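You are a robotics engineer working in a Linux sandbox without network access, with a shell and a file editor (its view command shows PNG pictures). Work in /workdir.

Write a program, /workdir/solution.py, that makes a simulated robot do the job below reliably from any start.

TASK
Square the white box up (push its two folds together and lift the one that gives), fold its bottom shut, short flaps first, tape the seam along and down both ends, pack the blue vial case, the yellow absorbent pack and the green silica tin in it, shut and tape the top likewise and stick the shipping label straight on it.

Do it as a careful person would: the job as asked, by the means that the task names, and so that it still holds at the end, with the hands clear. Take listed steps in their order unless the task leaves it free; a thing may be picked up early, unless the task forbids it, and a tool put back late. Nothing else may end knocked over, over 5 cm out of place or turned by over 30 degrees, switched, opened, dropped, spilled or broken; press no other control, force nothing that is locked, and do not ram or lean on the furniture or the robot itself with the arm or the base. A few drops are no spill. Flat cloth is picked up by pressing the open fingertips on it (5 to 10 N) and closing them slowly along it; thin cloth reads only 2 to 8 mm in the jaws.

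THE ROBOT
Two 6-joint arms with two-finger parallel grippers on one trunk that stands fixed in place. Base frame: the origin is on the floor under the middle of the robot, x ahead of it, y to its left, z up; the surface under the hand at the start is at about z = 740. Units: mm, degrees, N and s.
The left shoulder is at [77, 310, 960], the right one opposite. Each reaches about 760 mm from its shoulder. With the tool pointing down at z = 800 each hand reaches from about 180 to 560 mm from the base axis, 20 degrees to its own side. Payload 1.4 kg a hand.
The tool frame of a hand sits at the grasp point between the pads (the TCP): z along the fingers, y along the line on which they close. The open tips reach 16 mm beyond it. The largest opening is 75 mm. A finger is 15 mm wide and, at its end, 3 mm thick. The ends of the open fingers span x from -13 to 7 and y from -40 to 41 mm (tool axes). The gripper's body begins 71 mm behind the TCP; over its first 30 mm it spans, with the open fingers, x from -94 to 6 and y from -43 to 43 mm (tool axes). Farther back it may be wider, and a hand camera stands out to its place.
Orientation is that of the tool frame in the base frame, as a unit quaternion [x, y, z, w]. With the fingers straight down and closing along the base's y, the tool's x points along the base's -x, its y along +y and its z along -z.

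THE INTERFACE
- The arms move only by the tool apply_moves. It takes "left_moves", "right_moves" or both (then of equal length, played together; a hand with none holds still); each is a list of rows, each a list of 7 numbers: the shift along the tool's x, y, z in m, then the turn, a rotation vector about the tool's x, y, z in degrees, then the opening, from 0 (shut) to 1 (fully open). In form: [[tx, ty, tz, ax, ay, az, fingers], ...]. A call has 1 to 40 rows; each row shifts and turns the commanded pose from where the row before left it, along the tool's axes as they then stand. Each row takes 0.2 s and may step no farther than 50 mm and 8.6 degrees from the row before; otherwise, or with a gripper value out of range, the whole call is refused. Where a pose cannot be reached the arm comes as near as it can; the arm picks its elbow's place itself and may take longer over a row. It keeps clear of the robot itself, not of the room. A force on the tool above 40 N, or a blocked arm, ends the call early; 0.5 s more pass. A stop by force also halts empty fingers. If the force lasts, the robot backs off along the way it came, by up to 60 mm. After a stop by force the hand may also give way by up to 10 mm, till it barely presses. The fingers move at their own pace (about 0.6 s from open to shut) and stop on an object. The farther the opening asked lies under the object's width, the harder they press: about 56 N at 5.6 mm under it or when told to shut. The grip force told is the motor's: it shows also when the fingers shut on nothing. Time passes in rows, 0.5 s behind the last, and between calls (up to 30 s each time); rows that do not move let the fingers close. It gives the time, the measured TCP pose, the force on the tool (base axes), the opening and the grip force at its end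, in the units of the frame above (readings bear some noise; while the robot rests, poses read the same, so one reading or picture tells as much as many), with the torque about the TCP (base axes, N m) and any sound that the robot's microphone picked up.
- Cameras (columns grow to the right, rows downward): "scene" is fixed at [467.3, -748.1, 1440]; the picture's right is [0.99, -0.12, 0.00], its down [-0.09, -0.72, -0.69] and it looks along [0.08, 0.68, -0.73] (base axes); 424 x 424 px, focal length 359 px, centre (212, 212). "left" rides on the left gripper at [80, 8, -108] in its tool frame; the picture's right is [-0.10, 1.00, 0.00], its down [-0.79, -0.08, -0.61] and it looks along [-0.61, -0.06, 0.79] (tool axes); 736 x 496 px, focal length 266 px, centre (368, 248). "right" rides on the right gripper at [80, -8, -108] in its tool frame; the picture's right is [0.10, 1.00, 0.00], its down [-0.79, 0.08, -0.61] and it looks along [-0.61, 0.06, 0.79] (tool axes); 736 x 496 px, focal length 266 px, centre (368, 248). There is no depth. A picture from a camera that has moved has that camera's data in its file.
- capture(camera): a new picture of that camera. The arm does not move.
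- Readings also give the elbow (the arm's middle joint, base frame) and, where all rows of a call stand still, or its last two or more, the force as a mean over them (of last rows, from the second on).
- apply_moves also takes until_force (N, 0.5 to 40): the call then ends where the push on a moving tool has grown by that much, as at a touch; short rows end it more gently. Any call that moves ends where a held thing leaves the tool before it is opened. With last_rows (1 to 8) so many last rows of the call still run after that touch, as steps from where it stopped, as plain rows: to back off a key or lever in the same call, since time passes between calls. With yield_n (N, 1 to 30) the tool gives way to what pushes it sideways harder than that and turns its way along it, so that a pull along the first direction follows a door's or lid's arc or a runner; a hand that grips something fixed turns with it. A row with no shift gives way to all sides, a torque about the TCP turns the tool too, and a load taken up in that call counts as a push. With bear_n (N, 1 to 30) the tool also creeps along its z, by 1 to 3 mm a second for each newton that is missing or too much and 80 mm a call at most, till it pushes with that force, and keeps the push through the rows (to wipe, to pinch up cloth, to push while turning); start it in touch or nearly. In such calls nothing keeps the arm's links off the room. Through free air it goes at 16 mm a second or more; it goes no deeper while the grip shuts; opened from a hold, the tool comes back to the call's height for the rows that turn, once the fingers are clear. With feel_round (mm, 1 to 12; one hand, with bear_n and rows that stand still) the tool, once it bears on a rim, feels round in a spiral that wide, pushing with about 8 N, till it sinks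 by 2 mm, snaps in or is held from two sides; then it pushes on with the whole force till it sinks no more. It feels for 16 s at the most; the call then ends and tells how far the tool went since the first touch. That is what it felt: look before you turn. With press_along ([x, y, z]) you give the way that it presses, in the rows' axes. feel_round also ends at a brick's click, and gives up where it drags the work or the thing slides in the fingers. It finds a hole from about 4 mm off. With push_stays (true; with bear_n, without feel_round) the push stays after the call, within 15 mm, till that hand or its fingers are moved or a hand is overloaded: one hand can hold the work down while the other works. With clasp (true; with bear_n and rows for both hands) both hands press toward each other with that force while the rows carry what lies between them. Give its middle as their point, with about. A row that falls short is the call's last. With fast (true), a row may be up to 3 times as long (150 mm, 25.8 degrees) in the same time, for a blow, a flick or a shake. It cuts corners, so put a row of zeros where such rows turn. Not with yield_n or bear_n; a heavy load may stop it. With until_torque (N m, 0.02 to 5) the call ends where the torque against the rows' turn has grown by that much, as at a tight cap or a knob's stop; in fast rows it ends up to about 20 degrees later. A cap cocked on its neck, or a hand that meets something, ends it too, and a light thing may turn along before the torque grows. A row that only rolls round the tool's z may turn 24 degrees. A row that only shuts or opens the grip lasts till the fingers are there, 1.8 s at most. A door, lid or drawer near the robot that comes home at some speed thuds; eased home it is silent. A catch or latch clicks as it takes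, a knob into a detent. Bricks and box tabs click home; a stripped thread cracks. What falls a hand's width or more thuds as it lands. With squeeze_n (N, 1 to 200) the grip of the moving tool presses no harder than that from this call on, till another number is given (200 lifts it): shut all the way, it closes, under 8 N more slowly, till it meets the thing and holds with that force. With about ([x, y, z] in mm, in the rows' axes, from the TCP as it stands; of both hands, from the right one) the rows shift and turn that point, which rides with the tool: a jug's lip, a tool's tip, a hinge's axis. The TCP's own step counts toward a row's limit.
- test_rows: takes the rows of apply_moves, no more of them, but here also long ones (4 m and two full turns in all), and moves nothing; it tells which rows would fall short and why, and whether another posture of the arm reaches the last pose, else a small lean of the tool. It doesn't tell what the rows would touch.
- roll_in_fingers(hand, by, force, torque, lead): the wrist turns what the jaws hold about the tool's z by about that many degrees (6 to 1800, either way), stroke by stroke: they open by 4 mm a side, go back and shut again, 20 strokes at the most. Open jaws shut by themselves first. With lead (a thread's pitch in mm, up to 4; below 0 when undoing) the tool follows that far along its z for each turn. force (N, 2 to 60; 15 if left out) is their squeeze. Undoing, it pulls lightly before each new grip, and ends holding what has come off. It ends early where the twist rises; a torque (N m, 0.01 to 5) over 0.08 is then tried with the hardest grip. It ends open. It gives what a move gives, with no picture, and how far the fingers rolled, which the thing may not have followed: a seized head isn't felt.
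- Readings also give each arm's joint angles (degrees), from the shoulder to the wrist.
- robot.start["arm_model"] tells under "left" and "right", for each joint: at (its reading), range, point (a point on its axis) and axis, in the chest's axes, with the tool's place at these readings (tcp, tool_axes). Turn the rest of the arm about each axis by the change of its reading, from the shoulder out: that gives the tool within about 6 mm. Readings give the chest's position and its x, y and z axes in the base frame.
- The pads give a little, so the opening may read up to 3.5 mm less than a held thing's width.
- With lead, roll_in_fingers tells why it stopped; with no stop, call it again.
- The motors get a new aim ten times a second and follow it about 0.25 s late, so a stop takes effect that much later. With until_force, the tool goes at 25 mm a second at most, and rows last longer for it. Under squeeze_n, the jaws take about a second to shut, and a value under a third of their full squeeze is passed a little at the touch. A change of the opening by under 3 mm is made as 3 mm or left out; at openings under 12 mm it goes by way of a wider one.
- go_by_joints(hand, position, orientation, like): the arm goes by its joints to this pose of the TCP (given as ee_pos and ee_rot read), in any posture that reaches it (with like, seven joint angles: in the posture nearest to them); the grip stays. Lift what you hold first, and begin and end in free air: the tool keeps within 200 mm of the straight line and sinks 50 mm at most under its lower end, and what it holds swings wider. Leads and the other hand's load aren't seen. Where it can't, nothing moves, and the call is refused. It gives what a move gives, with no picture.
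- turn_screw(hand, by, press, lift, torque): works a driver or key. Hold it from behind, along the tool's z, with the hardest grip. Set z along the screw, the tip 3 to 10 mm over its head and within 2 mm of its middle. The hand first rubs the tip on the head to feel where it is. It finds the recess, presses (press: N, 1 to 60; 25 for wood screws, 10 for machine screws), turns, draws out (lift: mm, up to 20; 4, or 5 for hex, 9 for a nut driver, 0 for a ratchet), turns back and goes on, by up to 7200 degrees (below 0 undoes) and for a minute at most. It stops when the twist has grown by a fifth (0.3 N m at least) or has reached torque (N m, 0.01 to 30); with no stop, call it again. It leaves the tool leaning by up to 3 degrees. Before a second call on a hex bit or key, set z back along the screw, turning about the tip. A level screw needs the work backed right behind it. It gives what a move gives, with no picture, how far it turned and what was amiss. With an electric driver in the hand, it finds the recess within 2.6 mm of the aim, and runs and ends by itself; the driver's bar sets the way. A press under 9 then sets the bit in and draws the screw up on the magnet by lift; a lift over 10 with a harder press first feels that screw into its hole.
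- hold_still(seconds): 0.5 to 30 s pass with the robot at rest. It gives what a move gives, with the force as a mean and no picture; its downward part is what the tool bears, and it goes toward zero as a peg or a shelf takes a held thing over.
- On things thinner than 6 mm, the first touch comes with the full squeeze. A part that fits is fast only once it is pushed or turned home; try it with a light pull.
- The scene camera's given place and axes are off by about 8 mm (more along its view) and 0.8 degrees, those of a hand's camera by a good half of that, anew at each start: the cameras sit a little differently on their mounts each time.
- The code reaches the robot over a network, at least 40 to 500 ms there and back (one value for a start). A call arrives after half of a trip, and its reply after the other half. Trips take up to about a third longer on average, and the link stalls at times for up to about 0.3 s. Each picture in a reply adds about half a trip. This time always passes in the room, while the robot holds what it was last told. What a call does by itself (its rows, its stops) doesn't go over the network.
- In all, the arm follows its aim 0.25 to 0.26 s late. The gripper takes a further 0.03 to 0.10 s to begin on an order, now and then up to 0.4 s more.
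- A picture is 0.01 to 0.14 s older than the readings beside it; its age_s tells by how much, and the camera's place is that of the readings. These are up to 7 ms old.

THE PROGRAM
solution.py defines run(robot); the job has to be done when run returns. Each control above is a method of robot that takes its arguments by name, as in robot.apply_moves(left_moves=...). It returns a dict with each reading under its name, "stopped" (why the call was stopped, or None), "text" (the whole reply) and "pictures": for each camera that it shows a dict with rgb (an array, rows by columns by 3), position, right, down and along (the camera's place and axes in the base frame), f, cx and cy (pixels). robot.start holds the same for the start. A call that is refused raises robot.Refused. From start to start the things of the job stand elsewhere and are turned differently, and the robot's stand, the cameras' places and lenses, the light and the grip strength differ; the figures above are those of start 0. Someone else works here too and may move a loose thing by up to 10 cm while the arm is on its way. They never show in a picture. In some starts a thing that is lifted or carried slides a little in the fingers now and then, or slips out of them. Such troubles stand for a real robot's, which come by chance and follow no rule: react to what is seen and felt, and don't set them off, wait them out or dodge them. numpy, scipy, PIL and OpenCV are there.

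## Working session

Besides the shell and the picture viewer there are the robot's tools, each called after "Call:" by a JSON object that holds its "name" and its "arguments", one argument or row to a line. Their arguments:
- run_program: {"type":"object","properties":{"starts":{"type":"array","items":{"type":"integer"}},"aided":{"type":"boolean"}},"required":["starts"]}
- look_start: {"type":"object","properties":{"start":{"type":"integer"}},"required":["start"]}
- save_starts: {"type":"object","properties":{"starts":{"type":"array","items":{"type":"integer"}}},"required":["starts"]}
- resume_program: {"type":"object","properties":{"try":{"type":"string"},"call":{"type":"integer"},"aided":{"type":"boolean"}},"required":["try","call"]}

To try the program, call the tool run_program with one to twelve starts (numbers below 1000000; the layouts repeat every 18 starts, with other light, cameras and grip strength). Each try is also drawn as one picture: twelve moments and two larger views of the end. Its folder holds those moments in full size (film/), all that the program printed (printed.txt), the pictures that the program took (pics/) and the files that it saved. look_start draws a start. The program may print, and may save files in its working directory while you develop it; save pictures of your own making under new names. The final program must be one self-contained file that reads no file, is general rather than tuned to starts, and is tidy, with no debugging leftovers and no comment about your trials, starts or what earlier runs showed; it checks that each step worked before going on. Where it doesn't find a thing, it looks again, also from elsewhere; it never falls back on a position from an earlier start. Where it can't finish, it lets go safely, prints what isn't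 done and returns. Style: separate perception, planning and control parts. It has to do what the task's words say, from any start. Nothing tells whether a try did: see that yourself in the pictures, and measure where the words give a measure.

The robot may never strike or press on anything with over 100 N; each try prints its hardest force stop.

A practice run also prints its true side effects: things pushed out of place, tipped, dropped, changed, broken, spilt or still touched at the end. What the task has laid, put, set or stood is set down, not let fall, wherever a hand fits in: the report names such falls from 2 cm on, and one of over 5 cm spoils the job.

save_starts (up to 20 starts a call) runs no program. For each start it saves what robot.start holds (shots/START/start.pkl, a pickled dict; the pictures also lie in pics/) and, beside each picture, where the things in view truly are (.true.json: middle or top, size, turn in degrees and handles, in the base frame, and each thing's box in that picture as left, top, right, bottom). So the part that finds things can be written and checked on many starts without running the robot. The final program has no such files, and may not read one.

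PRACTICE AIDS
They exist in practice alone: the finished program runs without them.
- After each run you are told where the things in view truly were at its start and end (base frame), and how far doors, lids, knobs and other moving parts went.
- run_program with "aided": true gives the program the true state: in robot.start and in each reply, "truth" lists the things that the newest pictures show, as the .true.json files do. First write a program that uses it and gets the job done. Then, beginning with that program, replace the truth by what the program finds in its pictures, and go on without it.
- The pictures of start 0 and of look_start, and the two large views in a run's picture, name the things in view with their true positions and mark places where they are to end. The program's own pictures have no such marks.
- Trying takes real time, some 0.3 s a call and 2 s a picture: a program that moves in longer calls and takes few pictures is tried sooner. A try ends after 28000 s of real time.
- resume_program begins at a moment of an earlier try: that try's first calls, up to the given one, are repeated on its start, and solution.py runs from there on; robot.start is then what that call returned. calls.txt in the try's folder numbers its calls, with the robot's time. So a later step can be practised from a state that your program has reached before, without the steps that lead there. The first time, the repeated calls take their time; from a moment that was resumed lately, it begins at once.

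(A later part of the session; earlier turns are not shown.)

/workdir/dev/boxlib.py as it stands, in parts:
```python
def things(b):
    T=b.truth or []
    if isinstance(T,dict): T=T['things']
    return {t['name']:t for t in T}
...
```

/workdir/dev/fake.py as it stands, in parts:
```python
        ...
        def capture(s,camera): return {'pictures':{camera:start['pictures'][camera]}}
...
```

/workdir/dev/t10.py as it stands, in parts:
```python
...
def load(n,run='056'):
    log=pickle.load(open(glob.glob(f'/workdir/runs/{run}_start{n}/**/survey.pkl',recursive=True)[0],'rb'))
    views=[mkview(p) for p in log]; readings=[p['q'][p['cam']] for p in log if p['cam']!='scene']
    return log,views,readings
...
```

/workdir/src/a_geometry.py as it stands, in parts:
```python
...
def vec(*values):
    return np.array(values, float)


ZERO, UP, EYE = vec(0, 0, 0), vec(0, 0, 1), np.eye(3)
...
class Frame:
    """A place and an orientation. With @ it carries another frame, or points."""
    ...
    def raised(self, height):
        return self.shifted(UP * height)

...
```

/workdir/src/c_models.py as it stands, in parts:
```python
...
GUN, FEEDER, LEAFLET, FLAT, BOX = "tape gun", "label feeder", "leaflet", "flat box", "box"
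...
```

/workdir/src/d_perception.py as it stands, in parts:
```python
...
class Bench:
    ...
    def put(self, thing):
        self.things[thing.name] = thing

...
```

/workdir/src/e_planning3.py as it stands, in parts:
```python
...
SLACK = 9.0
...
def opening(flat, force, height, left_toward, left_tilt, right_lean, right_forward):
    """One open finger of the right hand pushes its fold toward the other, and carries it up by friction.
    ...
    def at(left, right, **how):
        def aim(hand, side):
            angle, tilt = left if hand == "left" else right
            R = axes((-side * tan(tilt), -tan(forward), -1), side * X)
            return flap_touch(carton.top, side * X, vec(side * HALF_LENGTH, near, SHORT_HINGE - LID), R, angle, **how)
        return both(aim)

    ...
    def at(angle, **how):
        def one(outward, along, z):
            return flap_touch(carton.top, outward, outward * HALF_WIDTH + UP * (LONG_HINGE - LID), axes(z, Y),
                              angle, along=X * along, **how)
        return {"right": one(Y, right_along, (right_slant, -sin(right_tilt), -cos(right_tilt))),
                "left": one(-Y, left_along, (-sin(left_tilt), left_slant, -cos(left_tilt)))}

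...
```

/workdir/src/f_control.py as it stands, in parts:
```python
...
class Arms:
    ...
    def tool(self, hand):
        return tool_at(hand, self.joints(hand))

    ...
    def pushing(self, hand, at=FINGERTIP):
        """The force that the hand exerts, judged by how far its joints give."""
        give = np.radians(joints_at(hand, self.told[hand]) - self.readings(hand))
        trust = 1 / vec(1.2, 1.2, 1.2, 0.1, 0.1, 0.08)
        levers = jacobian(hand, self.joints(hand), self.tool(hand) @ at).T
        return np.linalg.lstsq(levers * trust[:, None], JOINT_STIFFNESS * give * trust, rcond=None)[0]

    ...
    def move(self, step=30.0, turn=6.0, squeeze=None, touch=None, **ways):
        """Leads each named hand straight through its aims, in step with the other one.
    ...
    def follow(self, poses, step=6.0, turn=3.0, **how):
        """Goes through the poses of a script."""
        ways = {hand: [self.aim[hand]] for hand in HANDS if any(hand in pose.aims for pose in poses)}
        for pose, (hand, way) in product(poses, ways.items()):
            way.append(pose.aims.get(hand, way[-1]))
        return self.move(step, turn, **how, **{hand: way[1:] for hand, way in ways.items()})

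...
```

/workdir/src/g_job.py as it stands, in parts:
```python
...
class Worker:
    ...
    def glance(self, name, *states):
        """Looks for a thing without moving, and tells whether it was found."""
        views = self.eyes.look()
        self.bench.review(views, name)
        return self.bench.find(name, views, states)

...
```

```bash
cd /workdir && cat dev/harness.py dev/mk.py dev/vl.py dev/lib.py dev/dry.py dev/drystubs.py dev/fake.py
```

```text
# ---- development harness ----
import pickle,sys,types,time,base64,io,traceback,zlib
np.set_printoptions(precision=1,suppress=True,linewidth=200)
class Proxy:
    def __init__(s,robot,n=0): s.robot=robot; s.n=n; s.start=robot.start; s.Refused=robot.Refused; s.truth={}; s.clock=0
    def __getattr__(s,name):
        f=getattr(s.robot,name)
        def call(**k):
            s.n+=1; o=f(**k); t=o.get('truth') or []; t=t['things'] if isinstance(t,dict) else t
            s.clock=o.get('clock',s.clock)
            if name=='capture':
                for x in t: s.truth[x['name']]=dict(x,n=s.n)
            if o.get('heard') or o.get('stopped'): print(f'  [{s.n}] heard',o.get('heard'),'stopped',o.get('stopped'))
            return o
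        return call
def _new(c): return object.__new__(c)
class _P(pickle.Pickler):
    def persistent_id(s,o):
        if isinstance(o,Proxy): return 'robot'
        if isinstance(o,(type,types.FunctionType)) and globals().get(o.__name__) is o and o.__module__==__name__: return o.__name__
    def reducer_override(s,o):
        if isinstance(o,Thing): return type(o),tuple(getattr(o,f) for f in o.__dataclass_fields__)
        if isinstance(o,(Load,Aim,Block,Balls)): return type(o),tuple(o)
        if isinstance(o,Frame): return Frame,(o.p,o.R)
        if isinstance(o,(Job,Eyes,Bench)): return _new,(type(o),),o.__dict__
        if isinstance(o,Arms): return _new,(Arms,),{**o.__dict__,'reply':{k:v for k,v in o.reply.items() if k not in('pictures','truth')}}
        return NotImplemented
class _U(pickle.Unpickler):
    robot=None
    def persistent_load(s,i): return s.robot if i=='robot' else globals()[i]
def dumps(o): b=io.BytesIO(); _P(b).dump(o); return b.getvalue()
def loads(b,robot=None): u=_U(io.BytesIO(b)); u.robot=robot; return u.load()
def f3(p): return f'({p.p[0]:.0f},{p.p[1]:.0f},{p.yaw:.0f})'
def show(t): return f3(t.place)+(f' tip{t.tip:.0f} lean{t.lean:.0f} {np.round(t.flaps).astype(int).tolist()}'.replace(', ',',') if t.name==BOX else '')
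def true_of(name,T,n):
    T={k:v for k,v in T.items() if v['n']>n-4}; V=np.array
    if name in (BOX,FLAT):
        if 'white box' not in T: return ''
        if name==FLAT: return f3(level(*T['white box']['centre'][:2],T['white box']['yaw']+90)@Frame((0,-75,0)))
        W={k:T['white box %s wall'%k] for k in ('right','back','left') if 'white box %s wall'%k in T}; F=V(T['white box']['centre'],float)
        if not W: return 'no wall'
        z=-unit(next(iter(W.values()))['axis'])
        if 'back' in W: e=unit(V(W['back']['pivot'],float)-W['back']['centre']); c=(F+W['back']['centre'])/2
        elif 'right' in W: e=unit(V(W['right']['pivot'])-F); c=F+W['right']['centre']-W['right']['pivot']
        else: h=V(W['left']['pivot'],float)-W['left']['centre']; c=F+h; e=unit(F+2*h-W['left']['pivot'])
        fl=' '.join(f"{k.split()[2][0]}{k.split()[3][0]}{v.get('now',0):.0f}" for k,v in T.items() if k.endswith('flap') and abs(v.get('now',0))>3)
        return f"({c[0]:.0f},{c[1]:.0f},{bearing(e[1],e[0])%180:.0f}) z{c[2]:.0f} tip{np.degrees(np.arccos(z[2])):.0f} wall{next(iter(W.values())).get('now',0):.0f} {fl}"
    k={GUN:'red tape gun',LEAFLET:'box leaflet'}.get(name,name)
    if k not in T: return ''
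    f=level(*T[k]['centre'][:2],T[k]['yaw']+90*(name==FEEDER))
    return f3(f@Frame((37.5,8.5,0)) if name==GUN else f)+f" z{T[k]['centre'][2]:.0f}"
COL='marg1 tab1 body1 fing1 marg2 tab2 body2 fing2 arms held edge'.split()
def why(pl,script,lim=3):
    own,oth=pl.shortfalls(script); names=[n for n,r in script.items() for _ in r]; o=[]
    for j in range(own.shape[1]):
        i=own[:,j].argmax()
        if own[i,j]>lim: o.append(f'{COL[j]}@{names[i]}{i}={own[i,j]:.0f}')
    for j in range(oth.shape[1]):
        i=oth[:,j].argmax()
        if oth[i,j]>lim and pl.names[j] not in ITEM_SIZE: o.append(f'{pl.names[j][-6:]}/{i%4}@{names[i//4]}{i//4}={oth[i,j]:.0f}')
    return ' '.join(o)
WHY_SHIFT=False; R_=None; LOOKS={}
def instrument():
    find,plan,look=Bench.find,Planner.plan,Eyes.look
    def find2(s,name,views,others=()):
        t=time.process_time(); was=s.things.get(name); ok=find(s,name,views,others)
        if R_.n>45 or not ok: print(f'  [{R_.n}] {name[-6:]}',show(s.things[name]) if ok else 'NOT FOUND, guess '+(show(was) if was else ''),'T',true_of(name,R_.truth,R_.n),f'{time.process_time()-t:.0f}s')
        return ok
    def plan2(s,rec):
        t=time.process_time(); w=rec.write
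        while hasattr(w,'func'): w=w.func
        try: p=plan(s,rec)
        except Trouble:
            p=s._tune(rec,rec.station,ITEM_SIZE); print(' FAIL',w.__name__,f3(p.place or s.thing.place),why(s,p.script)); raise
        if p.place and WHY_SHIFT: h=s._tune(rec,None,ITEM_SIZE); print('   here',f3(s.thing.place),why(s,h.script))
        print(f' {w.__name__}','->'+f3(p.place) if p.place else '',f'w{p.worst:.1f} {time.process_time()-t:.0f}s',[k[-4:] for k in p.in_the_way] or '',why(s,p.script)); return p
    def look2(s,*names):
        vs=look(s,*names)
        if s.scene is not None:
            d=dict(n=R_.n,job=JOB,views=[(v.name,{**v.picture,'rgb':cv2.imencode('.jpg',v.rgb,[1,97])[1]},v.camera,cv2.imencode('.png',v.free)[1],v.white) for v in vs],things=dict(JOB.things),truth=dict(R_.truth),tools={h:s.arms.tool(h) for h in HANDS},load=dict(s.arms.load),bench=(JOB.bench.near,JOB.bench.right,JOB.bench.left))
            open(f'look{R_.n:03d}.pkl','wb').write(dumps(d))
        return vs
    play=Arms._play
    def play2(s,tracks,options):
        try: return play(s,tracks,options)
        finally:
            f=sys._getframe(2)
            while f.f_code.co_name in('follow','grip','travel','move'): f=f.f_back
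            o=f'{R_.n} {f.f_code.co_name} {len(next(iter(tracks.values())))}r'
            for h in tracks:
                a=tracks[h][-1]; t=s.tool(h); o+=f" | {h[0]} at {(a.tool@a.at).round().astype(int)} off {t@a.at-a.tool@a.at} {t.apart(a.tool)[1]:.0f}d ask {a.push.round().astype(int)} push {s.pushing(h,a.at).round().astype(int)} F {np.round(s.reply[h+'_force']).astype(int)} w {s.width(h):.1f}"
            open('moves.txt','a').write(' '.join(o.split()).replace('[ ','[')+'\n')
    Arms._play=play2
    Bench.find,Planner.plan,Eyes.look=find2,plan2,look2
def checkpoint(tag):
    open(f'cp_{tag}.pkl','wb').write(dumps((R_.n,JOB))); print(f'== {tag} call {R_.n} t={R_.clock:.0f}',flush=True)
def snap(tag=''):
    JOB.eyes.look(); print(f'  [{R_.n}] {tag}',true_of(BOX,R_.truth,R_.n))
def run(robot):
    global R_,JOB
    R_=Proxy(robot); instrument()
    if STATE: R_.n,JOB=loads(zlib.decompress(base64.b64decode(STATE)),R_)
    else: JOB=Job(R_)
    job=JOB
    try:
        if EXTRA: exec(EXTRA,globals(),) 
        for k,(what,step) in enumerate(job.steps()):
            if FIRST<=k<LAST:
                checkpoint(k); print('  ',what)
                job.persist(step) if hasattr(job,'persist') and not RAW else step()
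        checkpoint(min(LAST,99))
    except Exception:
        e=sys.exc_info(); print('ERR',repr(e[1])[:200],[f'{f.name}:{f.lineno}' for f in traceback.extract_tb(e[2])][1:]); checkpoint('err')
"""mk.py [FIRST [LAST]] [-s run/tag] [-x extra.py] [-raw] [-final]"""
import sys,glob,base64,zlib,pickle,re
A=sys.argv[1:]; src=''.join(open(f).read() for f in sorted(glob.glob('/workdir/src/[a-y]_*.py')))
def opt(k):
    if k in A: i=A.index(k); v=A[i+1]; del A[i:i+2]; return v
st,ex=opt('-s'),opt('-x'); N=[int(a) for a in A if a.isdigit()]
if '-final' not in A:
    S=None
    if st:
        r,tag=st.split('/'); d=glob.glob(f'/workdir/runs/{r}*')[0]
        if tag[0]=='l':
            exec(open('/workdir/dev/lib.py').read()); o=loads(open(f'{d}/look{int(tag[1:]):03d}.pkl','rb').read(),Proxy.__new__(Proxy)); b=dumps((o['n'],o['job']))
        else: b=open(f'{d}/cp_{tag}.pkl','rb').read()
        S=base64.b64encode(zlib.compress(b)).decode()
        print(d.split('/')[-1],re.findall(rf'== {tag} call \d+',open(d+'/printed.txt').read()))
    src+=open('/workdir/dev/harness.py').read()+f'STATE={S!r}\nFIRST={N[0] if N else 0}\nLAST={N[1] if len(N)>1 else 99}\nRAW={"-raw" in A}\nEXTRA={(open(ex).read() if ex else None)!r}\n'
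open('/workdir/solution.py','w').write(src); compile(src,'solution.py','exec')
"""vl.py RUN N [N..] [-w width] [-c cams] [-n]: the views of a look, with what was believed before it"""
exec(open('/workdir/dev/lib.py').read())
A=sys.argv[1:]
def opt(k,d):
    if k in A: i=A.index(k); v=A[i+1]; del A[i:i+2]; return v
    return d
w=int(opt('-w',480)); cams=opt('-c','lrs'); cols=int(opt('-k',len(cams))); bare='-n' in A; A=[a for a in A if a!='-n']; ims=[]
for n in A[1:]:
    o=look_of(A[0],n); ts=list(o['things'].values())+[l.thing.at(o['tools'][h]@l.grasp.inverse) for h,l in o['load'].items() if l]
    m=joined(*(t.model for t in ts))
    for v in o['views']:
        if v.name[0] in cams:
            im=v.rgb[:,:,::-1].copy() if bare else overlay(v,m)
            if v.name=='scene': im=cv2.resize(im[110:340,50:391],(736,496),interpolation=cv2.INTER_CUBIC)
            cv2.putText(im,f'{n}{v.name[0]}',(5,25),0,0.9,(0,255,255),2); ims.append(im)
montage(ims,cols,w)
import pickle,glob,time,sys
for f in sorted(glob.glob('/workdir/src/[a-y]_*.py')): exec(compile(open(f).read(),f,'exec'))
exec(open('/workdir/dev/harness.py').read())
np.set_printoptions(precision=1,suppress=True,linewidth=200)
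def given(p): return Frame(p['position'],np.column_stack([p['right'],p['down'],p['along']]))
def mkview(p,white=np.ones(3)):
    c=p['cam']; robot=balls(*(arm_shape(h,p['q'][h],p['w'][h]/75) for h in HANDS))
    return View(c,p,given(p) if c=='scene' else tool_at(c,p['q'][c])@camera_mount(c),robot,white)
def truth_of(log):
    T={}
    for p in log:
        t=p['truth'] or []; t=t['things'] if isinstance(t,dict) else t
        for x in t: T[x['name']]=x
    return T
def true_frames(T):
    o={}
    for n,k,d in ((CASE,CASE,0),(PACK,PACK,0),(TIN,TIN,0),(GUN,'red tape gun',0),(FEEDER,'label feeder',90)):
        if k in T: o[n]=level(*T[k]['centre'][:2],T[k]['yaw']+d)
    if GUN in o: o[GUN]=o[GUN]@Frame((37.5,8.5,0))
    if 'white box' in T: o[FLAT]=level(*T['white box']['centre'][:2],T['white box']['yaw']+90)@Frame((0,-75,0))
    if 'box leaflet' in T: o[LEAFLET]=level(*T['box leaflet']['centre'][:2],T['box leaflet']['yaw']+90)@Frame((-96.5,0,0))
    return o
def overlay(view,model,blocks=(),scale=1):
    im=cv2.resize(view.rgb[:,:,::-1],None,fx=scale,fy=scale,interpolation=cv2.INTER_CUBIC); m=cv2.resize(view.free,im.shape[1::-1])==0; im[m]=(im[m]*0.7+[60,0,0]).astype(np.uint8)
    s=view.shows(model.edges,[*model.blocks,*blocks]); u=(view.project(model.edges[s])[0]+.5)*scale-.5
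    for x in u: cv2.circle(im,tuple((x*16).astype(int).tolist()),20,(255,0,255),-1,cv2.LINE_AA,4)
    return im
def montage(ims,cols,w=None,name='a'):
    if w: ims=[cv2.resize(i,(w,int(i.shape[0]*w/i.shape[1])),interpolation=cv2.INTER_AREA) for i in ims]
    H=max(i.shape[0] for i in ims); W=max(i.shape[1] for i in ims); ims=[cv2.copyMakeBorder(i,0,H-i.shape[0],0,W-i.shape[1],0) for i in ims]; ims+=[ims[0]*0]*(-len(ims)%cols)
    cv2.imwrite(f'/workdir/v/{name}.png',np.vstack([np.hstack(ims[i:i+cols]) for i in range(0,len(ims),cols)]))
def diff(a,b,period=360): return np.r_[(a.p-b.p)[:2],wrap(a.yaw-b.yaw,period)]

def look_of(r,n):
    o=loads(open(glob.glob(f'/workdir/runs/{r}*/look{int(n):03d}.pkl')[0],'rb').read()); vs=[]
    for name,p,cam,free,white in o['views']:
        v=View(name,{**p,'rgb':cv2.imdecode(p['rgb'],1)},cam,None,white); v.free=cv2.imdecode(free,0); vs.append(v)
    b=Bench(); b.near,b.right,b.left=o['bench']; b.things.update(o['things']); o['views'],o['bench']=vs,b; return o
"""whole job on a perfect follower, from the true layouts: dry.py N... [-f FIRST]"""
exec(open('/workdir/dev/lib.py').read())
sys.path.insert(0,'/workdir/dev'); import fake,os
os.chdir('/tmp')
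def load_bench(b,n):
    if n[0]=='r':
        o=loads(open(glob.glob(f'/workdir/runs/{n[1:]}*/cp_1.pkl')[0],'rb').read())[1].bench; b.near,b.right,b.left=o.near,o.right,o.left; b.things.update(o.things); print(b.near,b.right,b.left,[show(t) for t in b.things.values()]); return
    b.near,b.right,b.left,T=pickle.load(open(f'/workdir/dev/bench{n}.pkl','rb'))
    for k,v in T.items(): b.put(Thing(k,level(*v)))
WHY_SHIFT=True; instrument(); start=pickle.load(open('/workdir/shots/4/start.pkl','rb'))
Worker.glance=lambda s,name,*a,**k: name in s.things
snap=lambda *a:0
pick=Worker.pick_up
def pick2(s,name,hand,*a,**k):
    R_.robot.floor[hand]=HOLDING[name][0]; pick(s,name,hand,*a,**k)
Worker.pick_up=pick2
grip=Arms.grip
def grip2(s,squeeze=None,**g):
    for h,v in g.items():
        if v>0.05: R_.robot.floor[h]=0
    grip(s,squeeze,**g)
Arms.grip=grip2
if os.path.exists('/workdir/dev/drystubs.py'): exec(open('/workdir/dev/drystubs.py').read())
for n in sys.argv[1:]:
    R_=Proxy(fake.make(globals(),start)); JOB=job=Job(R_); load_bench(job.bench,n); print('START',n,flush=True); t0=time.time()
    job.arms.travel(TRUNK,**postured(SURVEY[-1],HANDS))
    try:
        for k,(what,step) in list(enumerate(job.steps()))[1:]:
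            print('==',k,what,R_.n,round(R_.clock),flush=True); loads(dumps((R_.n,JOB))); step()
        print('DONE',n,R_.n,round(R_.clock),round(time.time()-t0))
    except Exception: print('BROKE',n,traceback.format_exc()[-600:])
rf=Route.find
def rf2(s,*a,**k):
    t=time.process_time()
    try: w=rf(s,*a,**k)
    except Trouble: print('   ROUTE FAIL',s.hand,s.ends,s.margin); raise
    if time.process_time()-t>3: print(f'   route {s.hand} {time.process_time()-t:.0f}s',len(w),s.ends)
    return w
Route.find=rf2
# a perfect follower, to catch unreachable poses and code errors
import pickle,numpy as np
def make(G,start):
    Frame,tool_at,joints_at,HANDS,SIDE,rot=(G[k] for k in 'Frame tool_at joints_at HANDS SIDE rot'.split())
    class Fake:
        class Refused(Exception): pass
        def __init__(s):
            s.floor={h:0 for h in HANDS}; s.t=0; s.calls=0; s.P={}; s.w={h:75 for h in HANDS}
            for h in HANDS:
                j=start[h+'_joint angles']; k=-SIDE[h]; s.P[h]=tool_at(h,np.array([k*j[0],j[1],j[3],j[4],k*(j[5]-90),k*j[6]]))
            s.start=s.rd()
        def rd(s):
            o={'clock':round(s.t,1),'stopped':None,'pictures':start.get('pictures')}; s.calls+=1
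            for h,t in s.P.items():
                q=joints_at(h,t); k=-SIDE[h]
                o.update({h+'_grip_width':s.w[h],h+'_gripper_force':0,h+'_force':[0,0,0],h+'_joint angles':[k*q[0],q[1],0,q[2],q[3],k*q[4]+90,k*q[5]]})
            return o
        def apply_moves(s,**k):
            for h in HANDS:
                for r in k.get(h+'_moves',[]):
                    if np.linalg.norm(r[:3])>0.05 or np.linalg.norm(r[3:6])>8.6: print('ROW TOO LONG',h,np.round(r,3))
                    s.P[h]=s.P[h]@Frame(np.array(r[:3])*1000,rot(np.array(r[3:6]))); s.w[h]=max(r[6]*75,s.floor[h])
            s.t+=0.5+0.2*max(len(k.get(h+'_moves',[])) for h in HANDS); return s.rd()
        def go_by_joints(s,**k): return s.rd()
        def hold_still(s,seconds): return s.rd()
        def capture(s,camera): return {'pictures':{camera:start['pictures'][camera]}}
    return Fake()
```

```bash
cd /workdir && ls runs | tr '\n' ' ' && cat runs/062_start4/moves.txt | tail -20 && cat runs/062_start4/printed.txt | tail -20; ls runs/012_start*/ ; cat runs/012_start*/printed.txt | head -60
```

```text
002_start4 003_start4 004_start4 005_start4 006_start4 007_start4 008_start4 009_start4 010_start4 011_start4 012_start4 013_start4 014_start4 015_start4 016_start4 017_start4 018_start4 019_start4 020_start4 021_start4 022_start4 023_start4 024_start4 025_start4 026_start4 027_start4 028_start4 029_start4 030_start4 031_start4 032_start4 033_start4 034_start4 035_start4 036_start4 037_start4 038_start4 039_start4 040_start4 041_start4 042_start4 043_start4 044_start4 045_start4 046_start4 047_start4 048_start4 049_start4 050_start4 051_start4 052_start4 053_start4 054_start4 055_start1 055_start13 055_start14 055_start8 056_start1 056_start13 056_start14 056_start4 056_start8 057_start4 058_start4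 059_start4 060_start4 061_start4 062_start4 79 prepare 3r | l at [525 85 777] off [-0. -0.5 0.3] 0d ask [0 0 0] push [0 0 0] F [2 0 0] w 0.0 | r at [523 -277 791] off [-1.1 -0.3 -0.3] 0d ask [0 0 0] push [0 0 0] F [-6 0 1] w 74.9
83 prepare 1r | l at [523 85 777] off [-0.8 -1. -1.4] 0d ask [0 0 0] push [0 1 2] F [6 -1 -2] w 0.0 | r at [523 -276 791] off [-1.6 -0.6 -0.8] 0d ask [0 0 0] push [-1 0 1] F [-3 0 1] w 74.9
84 square_up 15r | l at [526 82 743] off [-0.6 -1.2 2.1] 0d ask [0 0 -6] push [0 0 -8] F [-3 1 8] w 0.0 | r at [517 -288 746] off [-2.3 5.4 0.8] 1d ask [0 3 0] push [0 2 0] F [1 -2 1] w 75.0
85 square_up 8r | l at [526 82 743] off [-1.7 -9. 4.1] 2d ask [0 -22 -6] push [0 -20 -6] F [8 17 9] w 0.0 | r at [517 -288 746] off [-1.3 12. 1.1] 2d ask [0 22 0] push [0 19 1] F [-1 -17 -1] w 75.1
86 square_up 5r | l at [526 82 743] off [-1.6 -8. 4. ] 2d ask [0 -20 -6] push [0 -18 -6] F [-1 16 8] w 0.0 | r at [517 -285 768] off [0.2 9.5 -1.3] 2d ask [0 20 0] push [-1 17 4] F [0 -16 -1] w 75.1
90 square_up 18r | l at [526 82 743] off [-1.5 -3. 2.2] 1d ask [0 -4 -6] push [1 -4 -7] F [-4 5 8] w 0.0 | r at [518 -244 843] off [3.1 -21. -1.3] 5d ask [0 4 0] push [0 11 0] F [-1 -11 1] w 75.0
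94 square_up 16r | l at [526 82 758] off [0.6 1.7 -3. ] 1d ask [0 0 0] push [0 0 2] F [5 0 -1] w 0.0 | r at [520 -154 882] off [-2.9 -1.9 -0.5] 1d ask [0 0 0] push [0 1 0] F [-3 -1 0] w 0.0
== 1 call 78 t=0
   square the box up
 opening  w1.7 1s  
  [82] l case NOT FOUND, guess (429,456,-85) T (440,450,92) z759 1s
  [82] at box (521,-112,-1) T (518,-117,-2) 0s
  [89]  (521,-106,88) z756 tip90 wall2 
  [93]  (524,-99,89) z794 tip90 wall2 
  [97] box NOT FOUND, guess (523,-35,89) tip90 lean5 [0,0,0,0] T (528,-102,90) z746 tip90 wall2  5s
ERR Trouble('the fold has not come up') ['square_up:2136']
== err call 97 t=153
calls.txt
film
film.png
pics
printed.txt
s01.pkl
s01.png
s02.pkl
s02.png
s03.pkl
s03.png
s04.pkl
s04.png
s05.pkl
s05.png
s06.pkl
s06.png
s07.pkl
s07.png
s08.pkl
s08.png
s09.pkl
s09.png
s10.pkl
s10.png
s11.pkl
s11.png
s12.pkl
s12.png
s13.pkl
s13.png
s14.pkl
s14.png
solution.py
state.st
   [1] box [503, -51, 742] yaw -90 tilt 0; bw=178[503, -201, 751] gun [529, -446, 769] yaw 10 tilt 0; lw=2 rw=2
a12 t=21.2 | l p=[502.7 59.8 754.7] dp=[-0.3 -8.2 1.7] push=[0.3 -10.5  1.3] w=0.0 | r p=[500.4 -311.2 784.8] dp=[-2.6 8.5 -0.4] push=[-0.1 9.2 4.3] w=0.0
   [2] box [504, -50, 742] yaw -90 tilt 0; bw=168[504, -197, 776] gun [529, -446, 769] yaw 10 tilt 0; lw=12 rw=12
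a25 t=23.5 | l p=[503.  62. 753.9] dp=[-0. -6.  0.9] push=[0.6 -4.9 0.6] w=0.0 | r p=[503. -306.8 815.6] dp=[-0.  2.2 -1.8] push=[-0.8 5.1 2.9] w=0.0
   [3] box [505, -50, 749] yaw -90 tilt 4; bw=165[505, -192, 800] gun [529, -446, 769] yaw 10 tilt 0; lw=15 rw=15
a45 t=26.2 | l p=[503.  63.5 753.3] dp=[-0. -4.5 0.3] push=[0.5 -0.4 0.6] w=0.0 | r p=[505.3 -285.4 854.4] dp=[2.3 -6.3 -5.7] push=[0. 3.8 2.8] w=0.0
   [4] box [506, -50, 747] yaw -90 tilt 3; bw=146[506, -170, 840] lw=34 rw=34
a65 t=28.9 | l p=[503.3 64.4 753.4] dp=[0.3 -3.6 0.4] push=[0.6 2.2 -0.2] w=0.0 | r p=[504.8 -241.2 886.1] dp=[1.8 -4.8 -3.8] push=[-0.1 0.6 1.3] w=0.0
   [5] box [506, -51, 743] yaw -90 tilt 0; bw=119[506, -125, 877] lw=61 rw=61
a80 t=31.2 | l p=[503.3 64.4 753.5] dp=[0.3 -3.6 0.5] push=[0.5 2.3 -0.3] w=0.0 | r p=[503.7 -201.7 901.4] dp=[0.7 -2.7 -0.3] push=[0.6 1.1 -1.7] w=0.0
   [6] box [505, -52, 743] yaw -90 tilt 0; bw=102[505, -85, 893] lw=78 rw=78
a90 t=33.2 | l p=[503.3 64.4 753.5] dp=[0.3 -3.6 0.5] push=[0.5 2.3 -0.3] w=0.0 | r p=[504.2 -175.2 905. ] dp=[1.2 -2.2 1. ] push=[1.1 2.1 -2.7] w=0.0
   [7] box [506, -52, 743] yaw -90 tilt 1; bw=92[506, -58, 897] lw=88 rw=88
a100 t=35.1 | l p=[503.3 64.7 753.5] dp=[0.3 -3.3 0.5] push=[0.5 2.2 -0.4] w=0.0 | r p=[503.6 -149.9 904. ] dp=[0.6 -2.9 2.3] push=[1.6 3.7 -4.5] w=0.0
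   [8] box [506, -54, 743] yaw -90 tilt 1; bw=81[506, -34, 896] ltf=1 lw=99 rw=99
SAVED state 35.1
a90 t=37.0 | r p=[504.6 -168.  903.6] dp=[1.6 5. 7.6] push=[1.3 0.4 -5.4] w=0.0
   [9] box [506, -54, 742] yaw -90 tilt 0; bw=88[506, -48, 895] ltf=1 lw=92 rw=92
a80 t=38.9 | r p=[504.2 -193.5 901.4] dp=[1.2 5.5 7.7] push=[1.  0.1 -5.2] w=0.0
   [10] box [506, -54, 742] yaw -90 tilt 0; bw=98[506, -75, 894] ltf=1 lw=82 rw=82
a70 t=40.8 | r p=[504.4 -221.  893.8] dp=[1.4 3.3 6.8] push=[1.2 1.4 -5.7] w=0.0
   [11] box [506, -52, 742] yaw -90 tilt 0; bw=110[506, -103, 886] ltf=1 lw=70 rw=70
a60 t=42.7 | r p=[504.7 -247.1 880.3] dp=[1.7 0.9 4.4] push=[0.4 1.3 -4.4] w=0.0
   [12] box [506, -51, 742] yaw -90 tilt 0; bw=122[506, -130, 873] ltf=1 lw=58 rw=58
a50 t=44.6 | r p=[504.8 -269.2 864. ] dp=[1.8 0.2 3. ] push=[0.2 1.3 -3.2] w=0.0
   [13] box [506, -51, 742] yaw -90 tilt 0; bw=133[506, -152, 856] ltf=1 lw=47 rw=47
a40 t=46.6 | r p=[504. -288.  843.4] dp=[1. -0.1 1. ] push=[0.1 0.4 -1.2] w=0.0
   [14] box [506, -50, 742] yaw -90 tilt 0; bw=143[506, -170, 836] ltf=1 lw=37 rw=37
```

View /workdir/start0/pics/000_scene.png

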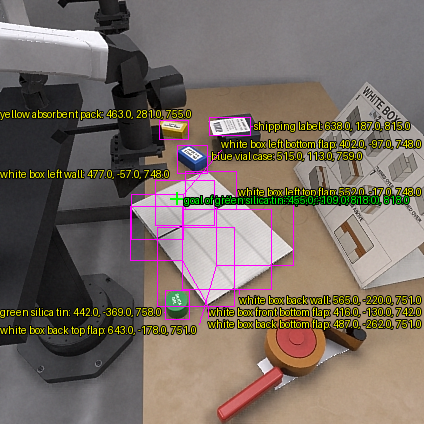

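```bash
cd /workdir && tail -32 runs/012_start4/solution.py; echo ------; tail -32 runs/011_start4/solution.py; cat runs/011_start4/printed.txt | head -30; cat runs/012_start4/calls.txt | head -20
```

```text
        return p
    def look(s,tag='',cam='scene'):
        s.n+=1; s.snap(cam,f's{s.n:02d}{tag}'); T=s.truth or []
        if isinstance(T,dict): T=T['things']
        o=[]
        for t in T:
            n=t['name']
            if n in('white box','red tape gun'): o.append(f"{n.split()[-1]} {t['centre']} yaw {t['yaw']} tilt {t['tilt']};")
            elif 'now' in t and ('wall' in n or abs(t['now'])>=1): o.append(f"{''.join(w[0] for w in n.split()[2:])}={t['now']:.0f}"+(f"{t['centre']}" if 'back wall' in n else ''))
            elif 'tape' in n: o.append(str(t))
        print(f'   [{s.n}{tag}]',' '.join(sorted(o)).replace('.0',''))
        return {t['name']:t for t in T}
def run(robot):
    b=Bot(robot)
    RL=tilt(-90,30,0); RR=tilt(70,37,0)
    T=b.look(); y=T['white box back wall']['centre'][1]+150; x=T['white box back wall']['centre'][0]
    L=V(x,y+110,754); Rr=V(x,y-260,759)
    b.verbose=False
    b.move(left=(L+V(0,18,20),RL,0),right=(Rr+V(0,-22,20),RR,0),tag='near')
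    b.move(left=(L+V(0,18,-1),RL,0),right=(Rr+V(0,-20,0),RR,0),step=4,tag='down')
    b.move(left=(L+V(0,9,-1),RL,0),right=(Rr+V(0,-12,0),RR,0),step=3,tag='in')
    F=20
    b.move(left=(None,None,0,V(0,-F,-1)),right=(None,None,0,V(0,F,0)),tag='push')
    b.verbose=True
    def arc(a): return V(x,y-110-150*np.cos(np.radians(a))-12,754+150*np.sin(np.radians(a)))
    for a,F in ((12,15),(25,8),(45,3),(65,0),(80,0),(90,0),(100,0)):
        b.move(left=(None,None,0,V(0,-F,-1)),right=(arc(a),RR,0,V(0,F,0)),step=6,tag=f'a{a}')
        b.look()
    b.save()
    for a in (90,80,70,60,50,40):
        b.move(right=(arc(a)+V(0,0,-8),RR,0),step=6,tag=f'a{a}')
        b.look()
------
        return p
    def look(s,tag='',cam='scene'):
        s.n+=1; s.snap(cam,f's{s.n:02d}{tag}'); T=s.truth or []
        if isinstance(T,dict): T=T['things']
        o=[]
        for t in T:
            n=t['name']
            if n in('white box','red tape gun'): o.append(f"{n.split()[-1]} {t['centre']} yaw {t['yaw']} tilt {t['tilt']};")
            elif 'now' in t and ('wall' in n or abs(t['now'])>=1): o.append(f"{''.join(w[0] for w in n.split()[2:])}={t['now']:.0f}"+(f"{t['centre']}" if 'back wall' in n else ''))
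            elif 'tape' in n: o.append(str(t))
        print(f'   [{s.n}{tag}]',' '.join(sorted(o)).replace('.0',''))
        return {t['name']:t for t in T}
def run(robot):
    b=Bot(robot)
    RL=tilt(-90,25,0); RR=tilt(70,37,0)
    for dz,F in ((5,20),(5,32)):
        T=b.look(); y=T['white box back wall']['centre'][1]+150; x=T['white box back wall']['centre'][0]
        L=V(x,y+110,754); Rr=V(x,y-260,754+dz)
        b.verbose=False
        b.move(left=(L+V(0,14,20),RL,0),right=(Rr+V(0,-22,20),RR,0),tag='near')
        b.move(left=(L+V(0,14,-1),RL,0),right=(Rr+V(0,-20,0),RR,0),step=4,tag='down')
        b.verbose=True
        b.move(left=(L+V(0,7,-1),RL,0),right=(Rr+V(0,-12,0),RR,0),step=3,tag='in')
        for f in (5,F/2,F):
            b.move(left=(None,None,0,V(0,-f,-1)),right=(None,None,0,V(0,f,0)),tag='push')
        b.look()
        for z in (5,12,20,35):
            b.move(right=(Rr+V(0,-12,z),RR,0,V(0,F,F*z/370)),step=3,tag='up')
            b.look()
        b.verbose=False
        b.move(right=(Rr+V(0,-12,0),RR,0,V(0,F,0)),step=5,tag='up')
        b.move(left=(L+V(0,14,0),RL,0),right=(Rr+V(0,-20,0),RR,0),step=8,tag='back')
   [1] box [503, -51, 742] yaw -90 tilt 0; bw=178[503, -201, 751] gun [529, -446, 769] yaw 10 tilt 0; lw=2 rw=2
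in t=17.4 | l p=[501.1 71.2 753.6] dp=[-1.9 5.2 0.6] push=[0.4 -2.6 -3. ] w=0.0 | r p=[502. -322.2 756.8] dp=[-1.  0.8 -2.2] push=[0.8 -1.4 2.2] w=0.0
push t=18.4 | l p=[502.4 62. 753.7] dp=[-0.6 -4.  0.7] push=[0.8 -3.5 -0.4] w=0.0 | r p=[501. -317.1 758.7] dp=[-2.  5.9 -0.3] push=[0.1 1.1 2.8] w=0.0
push t=19.5 | l p=[502.1 60.1 754.5] dp=[-0.9 -5.9 1.5] push=[0.6 -7.7 -0.2] w=0.0 | r p=[499.2 -315.5 758.8] dp=[-3.8 7.5 -0.2] push=[0.3 5.3 3.4] w=0.0
push t=21.0 | l p=[502.1 57.3 755.4] dp=[-0.9 -8.7 2.4] push=[0.1 -16.1  0.6] w=0.0 | r p=[499. -312.3 760.5] dp=[-4. 10.7 1.5] push=[-0.2 14.3 3.6] w=0.0
   [2] box [503, -50, 742] yaw -90 tilt 0; bw=178[503, -200, 751] gun [529, -446, 769] yaw 10 tilt 0; lw=2 rw=2
up t=22.3 | r p=[498.8 -312.4 764. ] dp=[-4.2 10.6 -0. ] push=[-0.5 13.4 5.5] w=0.0
   [3] box [503, -50, 742] yaw -90 tilt 0; bw=177[503, -200, 754] gun [529, -446, 769] yaw 10 tilt 0; lw=3 rw=3
up t=23.8 | r p=[498.7 -312.  772.3] dp=[-4.3 11.  1.3] push=[0.1 14.2 4.5] w=0.0
   [4] box [503, -51, 742] yaw -90 tilt 0; bw=174[503, -200, 763] gun [529, -446, 769] yaw 10 tilt 0; lw=6 rw=6
up t=25.3 | r p=[499.2 -311.5 780.2] dp=[-3.8 11.5 1.2] push=[-0.3 13.5 5.5] w=0.0
   [5] box [503, -51, 742] yaw -90 tilt 0; bw=170[503, -199, 771] gun [529, -446, 769] yaw 10 tilt 0; lw=10 rw=10
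up t=27.2 | r p=[498.9 -307.4 799.6] dp=[-4.1 15.6 5.6] push=[0.5 13.3 3.7] w=0.0
   [6] box [503, -51, 742] yaw -90 tilt 0; bw=163[503, -194, 790] gun [529, -446, 769] yaw 10 tilt 0; lw=17 rw=17
   [7] box [504, -52, 742] yaw -90 tilt 0; bw=178[505, -202, 752] gun [529, -446, 769] yaw 10 tilt 0; lw=2 rw=2
in t=35.9 | l p=[501.6 66.4 753.7] dp=[-3.4 1.4 0.7] push=[1. -0. -1.7] w=0.0 | r p=[503.6 -321.7 757.5] dp=[-1.4 2.3 -1.5] push=[0.1 -2.4 2.3] w=0.0
push t=36.9 | l p=[502.4 63.4 754.1] dp=[-2.6 -1.6 1.1] push=[0.6 -3.6 -1.5] w=0.0 | r p=[503. -315.9 761.2] dp=[-2.  8.1 2.2] push=[0.1 1. 1.4] w=0.0
push t=38.4 | l p=[502.9 59.4 755. ] dp=[-2.1 -5.6 2. ] push=[0.8 -13.5 -0.8] w=0.0 | r p=[502. -312.6 761.9] dp=[-3. 11.4 2.9] push=[0.1 10.6 2.4] w=0.0
push t=40.3 | l p=[504.8 53.8 756.3] dp=[-0.2 -11.2  3.3] push=[0.6 -28.1  0.5] w=0.0 | r p=[501.7 -308.7 763.7] dp=[-3.3 15.3 4.7] push=[-0.1 25.6 3. ] w=0.0
   [8] box [507, -50, 742] yaw -91 tilt 0; bw=177[506, -199, 754] gun [529, -446, 769] yaw 10 tilt 0; lw=3 rw=3
up t=41.6 | r p=[501. -308.8 766.6] dp=[-4. 15.2 2.6] push=[-0.3 24.3 5.3] w=0.0
   [9] box [507, -50, 742] yaw -91 tilt 0; bw=176[505, -199, 756] gun [529, -446, 769] yaw 10 tilt 0; lw=4 rw=4
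up t=43.1 | r p=[499.9 -308.4 774.6] dp=[-5.1 15.6 3.6] push=[0.1 24.8 5.1] w=0.0
   [10] box [507, -50, 742] yaw -91 tilt 0; bw=173[504, -199, 765] gun [529, -446, 769] yaw 10 tilt 0; lw=7 rw=7
up t=44.7 | r p=[499.3 -306.4 787.8] dp=[-5.7 17.6 8.8] push=[1.1 26.8 1.5] w=0.0
   [11] box [507, -50, 742] yaw -91 tilt 0; bw=167[504, -197, 779] gun [529, -446, 769] yaw 10 tilt 0; lw=13 rw=13
up t=46.6 | r p=[499.3 -299.  812.2] dp=[-5.7 25. 18.2] push=[1.3 26.3 -2.1] w=0.0
   [12] box [507, -51, 742] yaw -91 tilt 0; bw=156[504, -188, 806] lw=24 rw=24
1 1.8 s apply_moves
2 2.9 s apply_moves
3 4.3 s apply_moves
4 6.6 s apply_moves
5 7.9 s apply_moves
6 9.7 s apply_moves
7 9.9 s capture
8 11.8 s apply_moves
9 13.1 s apply_moves
10 13.3 s capture
11 14.2 s apply_moves
12 16.1 s apply_moves
13 17.4 s apply_moves
14 19.4 s apply_moves
15 21.2 s apply_moves
16 21.4 s capture
17 23.5 s apply_moves
18 23.7 s capture
19 26.2 s apply_moves
20 26.4 s capture
```

```bash
cd /workdir && python - <<'E'
import json
t=json.load(open('shots/4/pics/000_scene.true.json')) if __import__('os').path.exists('shots/4/pics/000_scene.true.json') else None
import glob
print(glob.glob('shots/4/*'))
E
```

```text
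['shots/4/start.pkl', 'shots/4/pics']
```

```bash
cd /workdir && ls shots/4/pics; python - <<'E'
import json,glob
t=json.load(open(glob.glob('shots/4/pics/*scene.true.json')[0]))
t=t['things'] if isinstance(t,dict) else t
for x in t:
    if 'box' in x['name']: print({k:v for k,v in x.items() if k not in ('box','picture_box')})
E
cat runs/022_start4/printed.txt | head -30; tail -30 runs/022_start4/solution.py
```

```text
000_left.json
000_left.png
000_left.true.json
000_right.json
000_right.png
000_right.true.json
000_scene.json
000_scene.png
000_scene.true.json
{'name': 'white box', 'centre': [495.0, -25.0, 742.0], 'size': [220.0, 101.0, 4.0], 'yaw': -90.0, 'tilt': 0, 'foot_top_z': [740.0, 744.0]}
{'name': 'white box inside', 'top': [450.0, -25.0, 818.0], 'size': [208.0, 138.0], 'yaw': -90.0}
{'name': 'white box back bottom flap', 'centre': [406.0, -175.0, 751.0], 'handles': [[376.0, -211.0, 751.0]], 'moves': 'turns', 'axis': [0.0, -1.0, 0.0], 'pivot': [444.0, -175.0, 751.0], 'now': 0.0, 'shut_open': [90.0, 0.0]}
{'name': 'white box right bottom flap', 'centre': [410.0, -210.0, 744.0], 'handles': [[380.0, -186.0, 744.0]], 'moves': 'turns', 'axis': [0.0, 1.0, -0.03], 'pivot': [448.0, -210.0, 744.0], 'now': -0.0, 'shut_open': [90.0, 0.0]}
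{'name': 'white box front bottom flap', 'centre': [406.0, -25.0, 742.0], 'handles': [[376.0, 11.0, 742.0]], 'moves': 'turns', 'axis': [0.0, 1.0, 0.0], 'pivot': [444.0, -25.0, 742.0], 'now': 0.0, 'shut_open': [90.0, 0.0]}
{'name': 'white box left bottom flap', 'centre': [410.0, 10.0, 748.0], 'handles': [[380.0, -14.0, 749.0]], 'moves': 'turns', 'axis': [0.0, -1.0, 0.03], 'pivot': [448.0, 10.0, 748.0], 'now': 0.0, 'shut_open': [90.0, 0.0]}
{'name': 'white box back wall', 'centre': [495.0, -175.0, 751.0], 'moves': 'turns', 'axis': [-1.0, 0.0, 0.0], 'pivot': [495.0, -285.0, 749.0], 'now': 178.0, 'shut_open': [90.0, 0.0]}
{'name': 'white box left wall', 'centre': [495.0, 10.0, 748.0], 'moves': 'turns', 'axis': [-1.0, 0.0, 0.0], 'pivot': [495.0, -65.0, 749.0], 'now': 2.0, 'shut_open': [90.0, 0.0]}
{'name': 'white box right wall', 'centre': [495.0, -210.0, 744.0], 'moves': 'turns', 'axis': [-1.0, 0.0, 0.0], 'pivot': [495.0, -135.0, 743.0], 'now': 2.0, 'shut_open': [90.0, 0.0]}
{'name': 'white box left top flap', 'centre': [580.0, 10.0, 748.0], 'handles': [[610.0, 10.0, 748.0]], 'moves': 'turns', 'axis': [0.0, 1.0, -0.03], 'pivot': [542.0, 10.0, 748.0], 'now': 0.0, 'shut_open': [90.0, 0.0]}
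{'name': 'white box back top flap', 'centre': [584.0, -175.0, 751.0], 'handles': [[614.0, -175.0, 751.0]], 'moves': 'turns', 'axis': [0.0, 1.0, 0.0], 'pivot': [546.0, -175.0, 751.0], 'now': 0.0, 'shut_open': [90.0, 0.0]}
   [1] box [503, -51, 742] yaw -90 tilt 0; bw=178[503, -201, 751] gun [529, -446, 769] yaw 10 tilt 0; lw=2 rw=2
push t=20.4 | l p=[502.4 58.3 755.1] dp=[-0.6 -9.7 2.1] push=[0.6 -15.7  1.2] w=0.0 | r p=[497.1 -304.6 758.8] dp=[-0.9 11.7 0. ] push=[0.1 16.5 1.1] w=0.0
   [2] box [504, -50, 742] yaw -90 tilt 0; bw=178[503, -200, 751] gun [529, -446, 769] yaw 10 tilt 0; lw=2 rw=2
   [3] box [504, -50, 748] yaw -90 tilt 3; bw=178[503, -199, 766] gun [529, -446, 769] yaw 10 tilt 0; lw=2 rw=2
   [4] box [504, -49, 758] yaw -90 tilt 8; bw=178[505, -196, 789] lw=2 rw=2
   [5] box [505, -45, 771] yaw -90 tilt 15; bw=178[506, -187, 819] lw=2 rw=2
   [6] box [505, -46, 745] yaw -90 tilt 1; bw=122[505, -122, 878] lw=58 rw=58
   [7] box [505, -46, 743] yaw -90 tilt 1; bw=97[505, -66, 895] lw=83 rw=83
SAVED state 33.2
Traceback (most recent call last):
  File "solution.py", line 175, in run
    b.move(left=(tip-RL[:,2]*15+V(0,-120,0),RL,0),right=hand(90,-115),step=8); b.look()
    ~~~~~~^^^^^^^^^^^^^^^^^^^^^^^^^^^^^^^^^^^^^^^^^^^^^^^^^^^^^^^^^^^^^^^^^^^
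  File "solution.py", line 120, in move
    a,A=prev[h]; c,C=prev[h]=s.toraw(h,p0+(p-p0)*i/n,R0@Rot.from_rotvec(rv*i/n).as_matrix(),f0+(f-f0)*i/n)
                             ~~~~~~~^^^^^^^^^^^^^^^^^^^^^^^^^^^^^^^^^^^^^^^^^^^^^^^^^^^^^^^^^^^^^^^^^^^^^^
  File "solution.py", line 92, in toraw
    if q is None: raise ValueError(f'{h} unreachable {p}')
                  ^^^^^^^^^^^^^^^^^^^^^^^^^^^^^^^^^^^^^^^^
ValueError: left unreachable [503. -44. 753.]
def run(robot):
    b=Bot(robot)
    RL=tilt(-90,27,0); RR=tilt(15,20,0)
    T=b.look(); y=T['white box back wall']['centre'][1]+150; x=T['white box back wall']['centre'][0]
    L=V(x,y+110,754)
    def cr(a,y): return V(x,y-110-150*np.cos(np.radians(a)),743.5+150*np.sin(np.radians(a)))
    def hand(a,dy=0,out=0):
        n=V(0,-np.sin(np.radians(a)),-np.cos(np.radians(a))); t=V(0,-np.cos(np.radians(a)),np.sin(np.radians(a)))
        return cr(a,y+dy)+V(0,-4,-3)+n*(3+out)-t*min(a,100)*0.05*(a>60)-RR[:,2]*15,RR,0
    b.verbose=False
    b.move(left=(L+V(0,18,20),RL,0),right=(hand(2)[0]+V(0,-10,25),RR,0),tag='near')
    b.move(left=(L+V(0,18,-1),RL,0),right=(hand(2)[0]+V(0,-10,2),RR,0),step=4,tag='down')
    b.move(left=(L+V(0,9,-1),RL,0),right=(hand(2)[0]+V(0,0,2),RR,0),step=3,tag='in')
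    F=20
    b.move(left=(None,None,0,V(0,-F,-1)),right=(None,None,0,V(0,F,0)),tag='push'); b.show('push'); b.look()
    for a,F in ((12,16),(25,10),(45,4),(70,0),(90,0)):
        b.move(left=(None,None,0,V(0,-F,-1)),right=(*hand(a),V(0,F,0)),step=6,tag=f'a{a}')
        b.look()
    b.save()
    RL2=tilt(-90,58,0); tip=L+V(0,9,-1)+RL[:,2]*15
    b.move(left=(tip-RL[:,2]*15+V(0,-120,0),RL,0),right=hand(90,-115),step=8); b.look()
    b.move(left=(tip-RL2[:,2]*15+V(0,-120,1),RL2,0),right=hand(90,-115),step=8); b.look()
    b.move(right=[hand(a,-115) for a in range(90,116,5)],step=8); b.look()
    b.move(left=(b.cmd['left'][0]+V(0,150,40),RL2,0),step=20); b.look()
    b.save('over')
    for top in (130,150):
        b.move(right=[hand(a,-115) for a in range(115,top+1,5)],step=8); b.look('top')
        b.move(right=[hand(a,-115,3) for a in range(top,105,-5)],step=8); b.look()
    b.move(right=[hand(a,-115,6) for a in range(105,85,-5)],step=8); b.look()
    b.move(right=[hand(a,-115,6) for a in range(85,55,-5)],step=8); b.look()
```

```bash
cd /workdir && export OMP_NUM_THREADS=1 && python dev/vl.py 062 89 93 -n -w 700 -c lr -k 2
```

```text
(no output)
```

View /workdir/v/a.png

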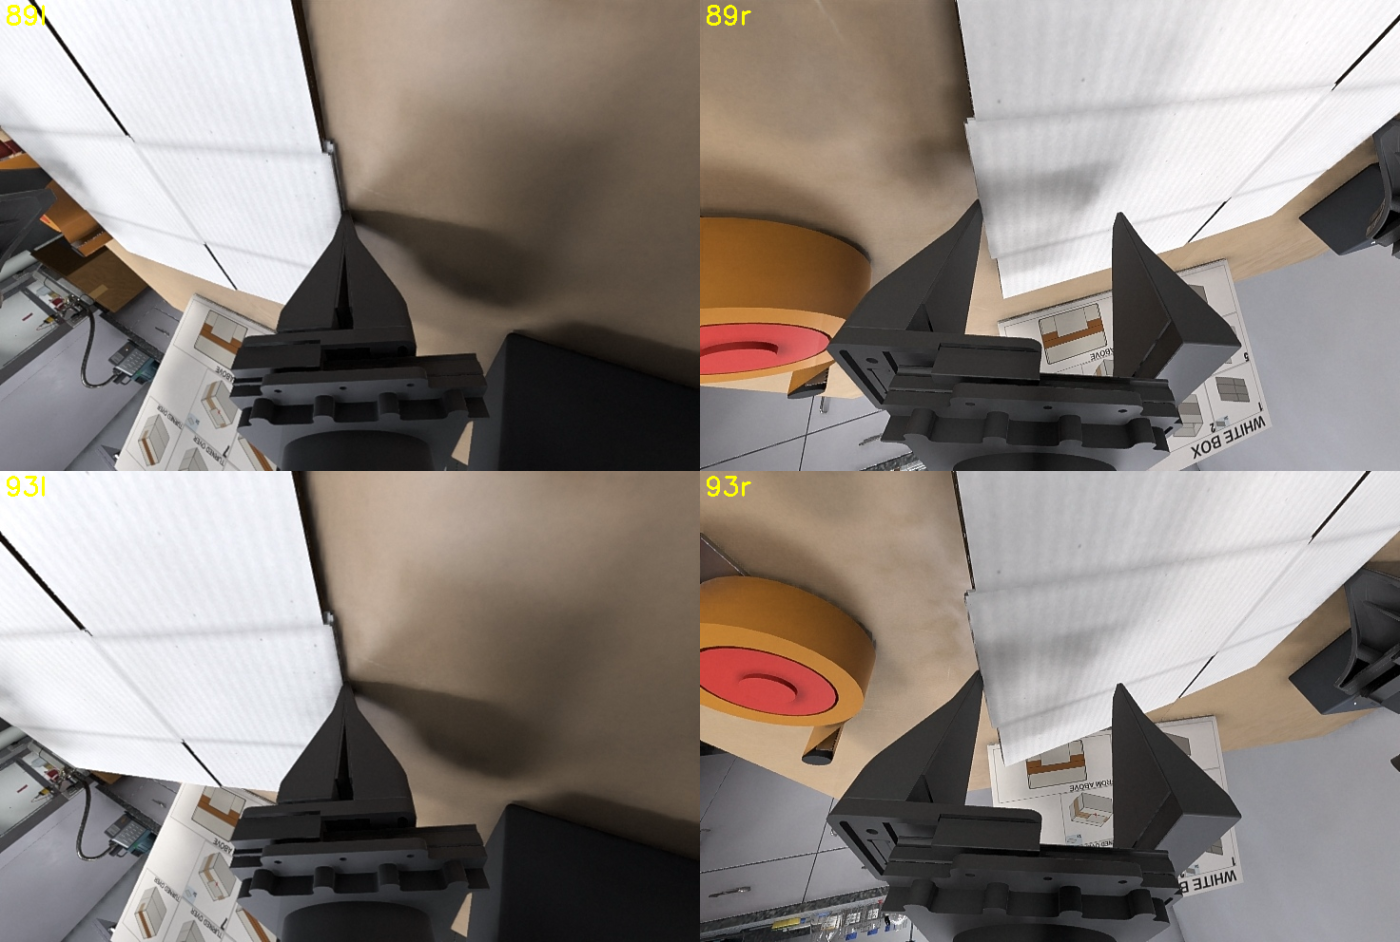

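```bash
cd /workdir && cat > dev/x1.py <<'E'
A=JOB.arms; flat=JOB.things[FLAT]
def wall():
    R_.capture(camera='scene'); T=R_.truth
    return f"{T['white box right wall']['now']:.0f}/{T['white box']['tilt']}"
for height in (6.5,9,11,13):
    JOB.glance(FLAT); flat=JOB.things[FLAT]
    s=opening(flat,force=10,height=height)
    A.follow(s['ready'],8); A.follow(s['take'],4); A.follow(s['lift'][:1],5)
    l,r=s['lift'][0].aims['left'],s['lift'][0].aims['right']; o=[]
    for F in (10,16,22,28,33):
        up=r._replace(tool=r.tool.raised(16),push=r.push*F/10+UP*F*16/370)
        A.move(5,left=l._replace(push=l.push*vec(F/10,F/10,1)),right=up)
        w=wall(); o.append(f"{A.pushing('right')[1]:.0f}:{w}")
        if int(w.split('/')[0])>5: break
    print('height',height,o)
    A.move(5,left=l,right=r); A.follow(s['take'][::-1],5); A.follow(s['ready'],8)
    JOB.bench.put(flat.at(flat.place@Frame(Y*SLACK)))
E
python dev/mk.py 1 1 -s 062/l82 -x dev/x1.py
```

```text
062_start4 []
```

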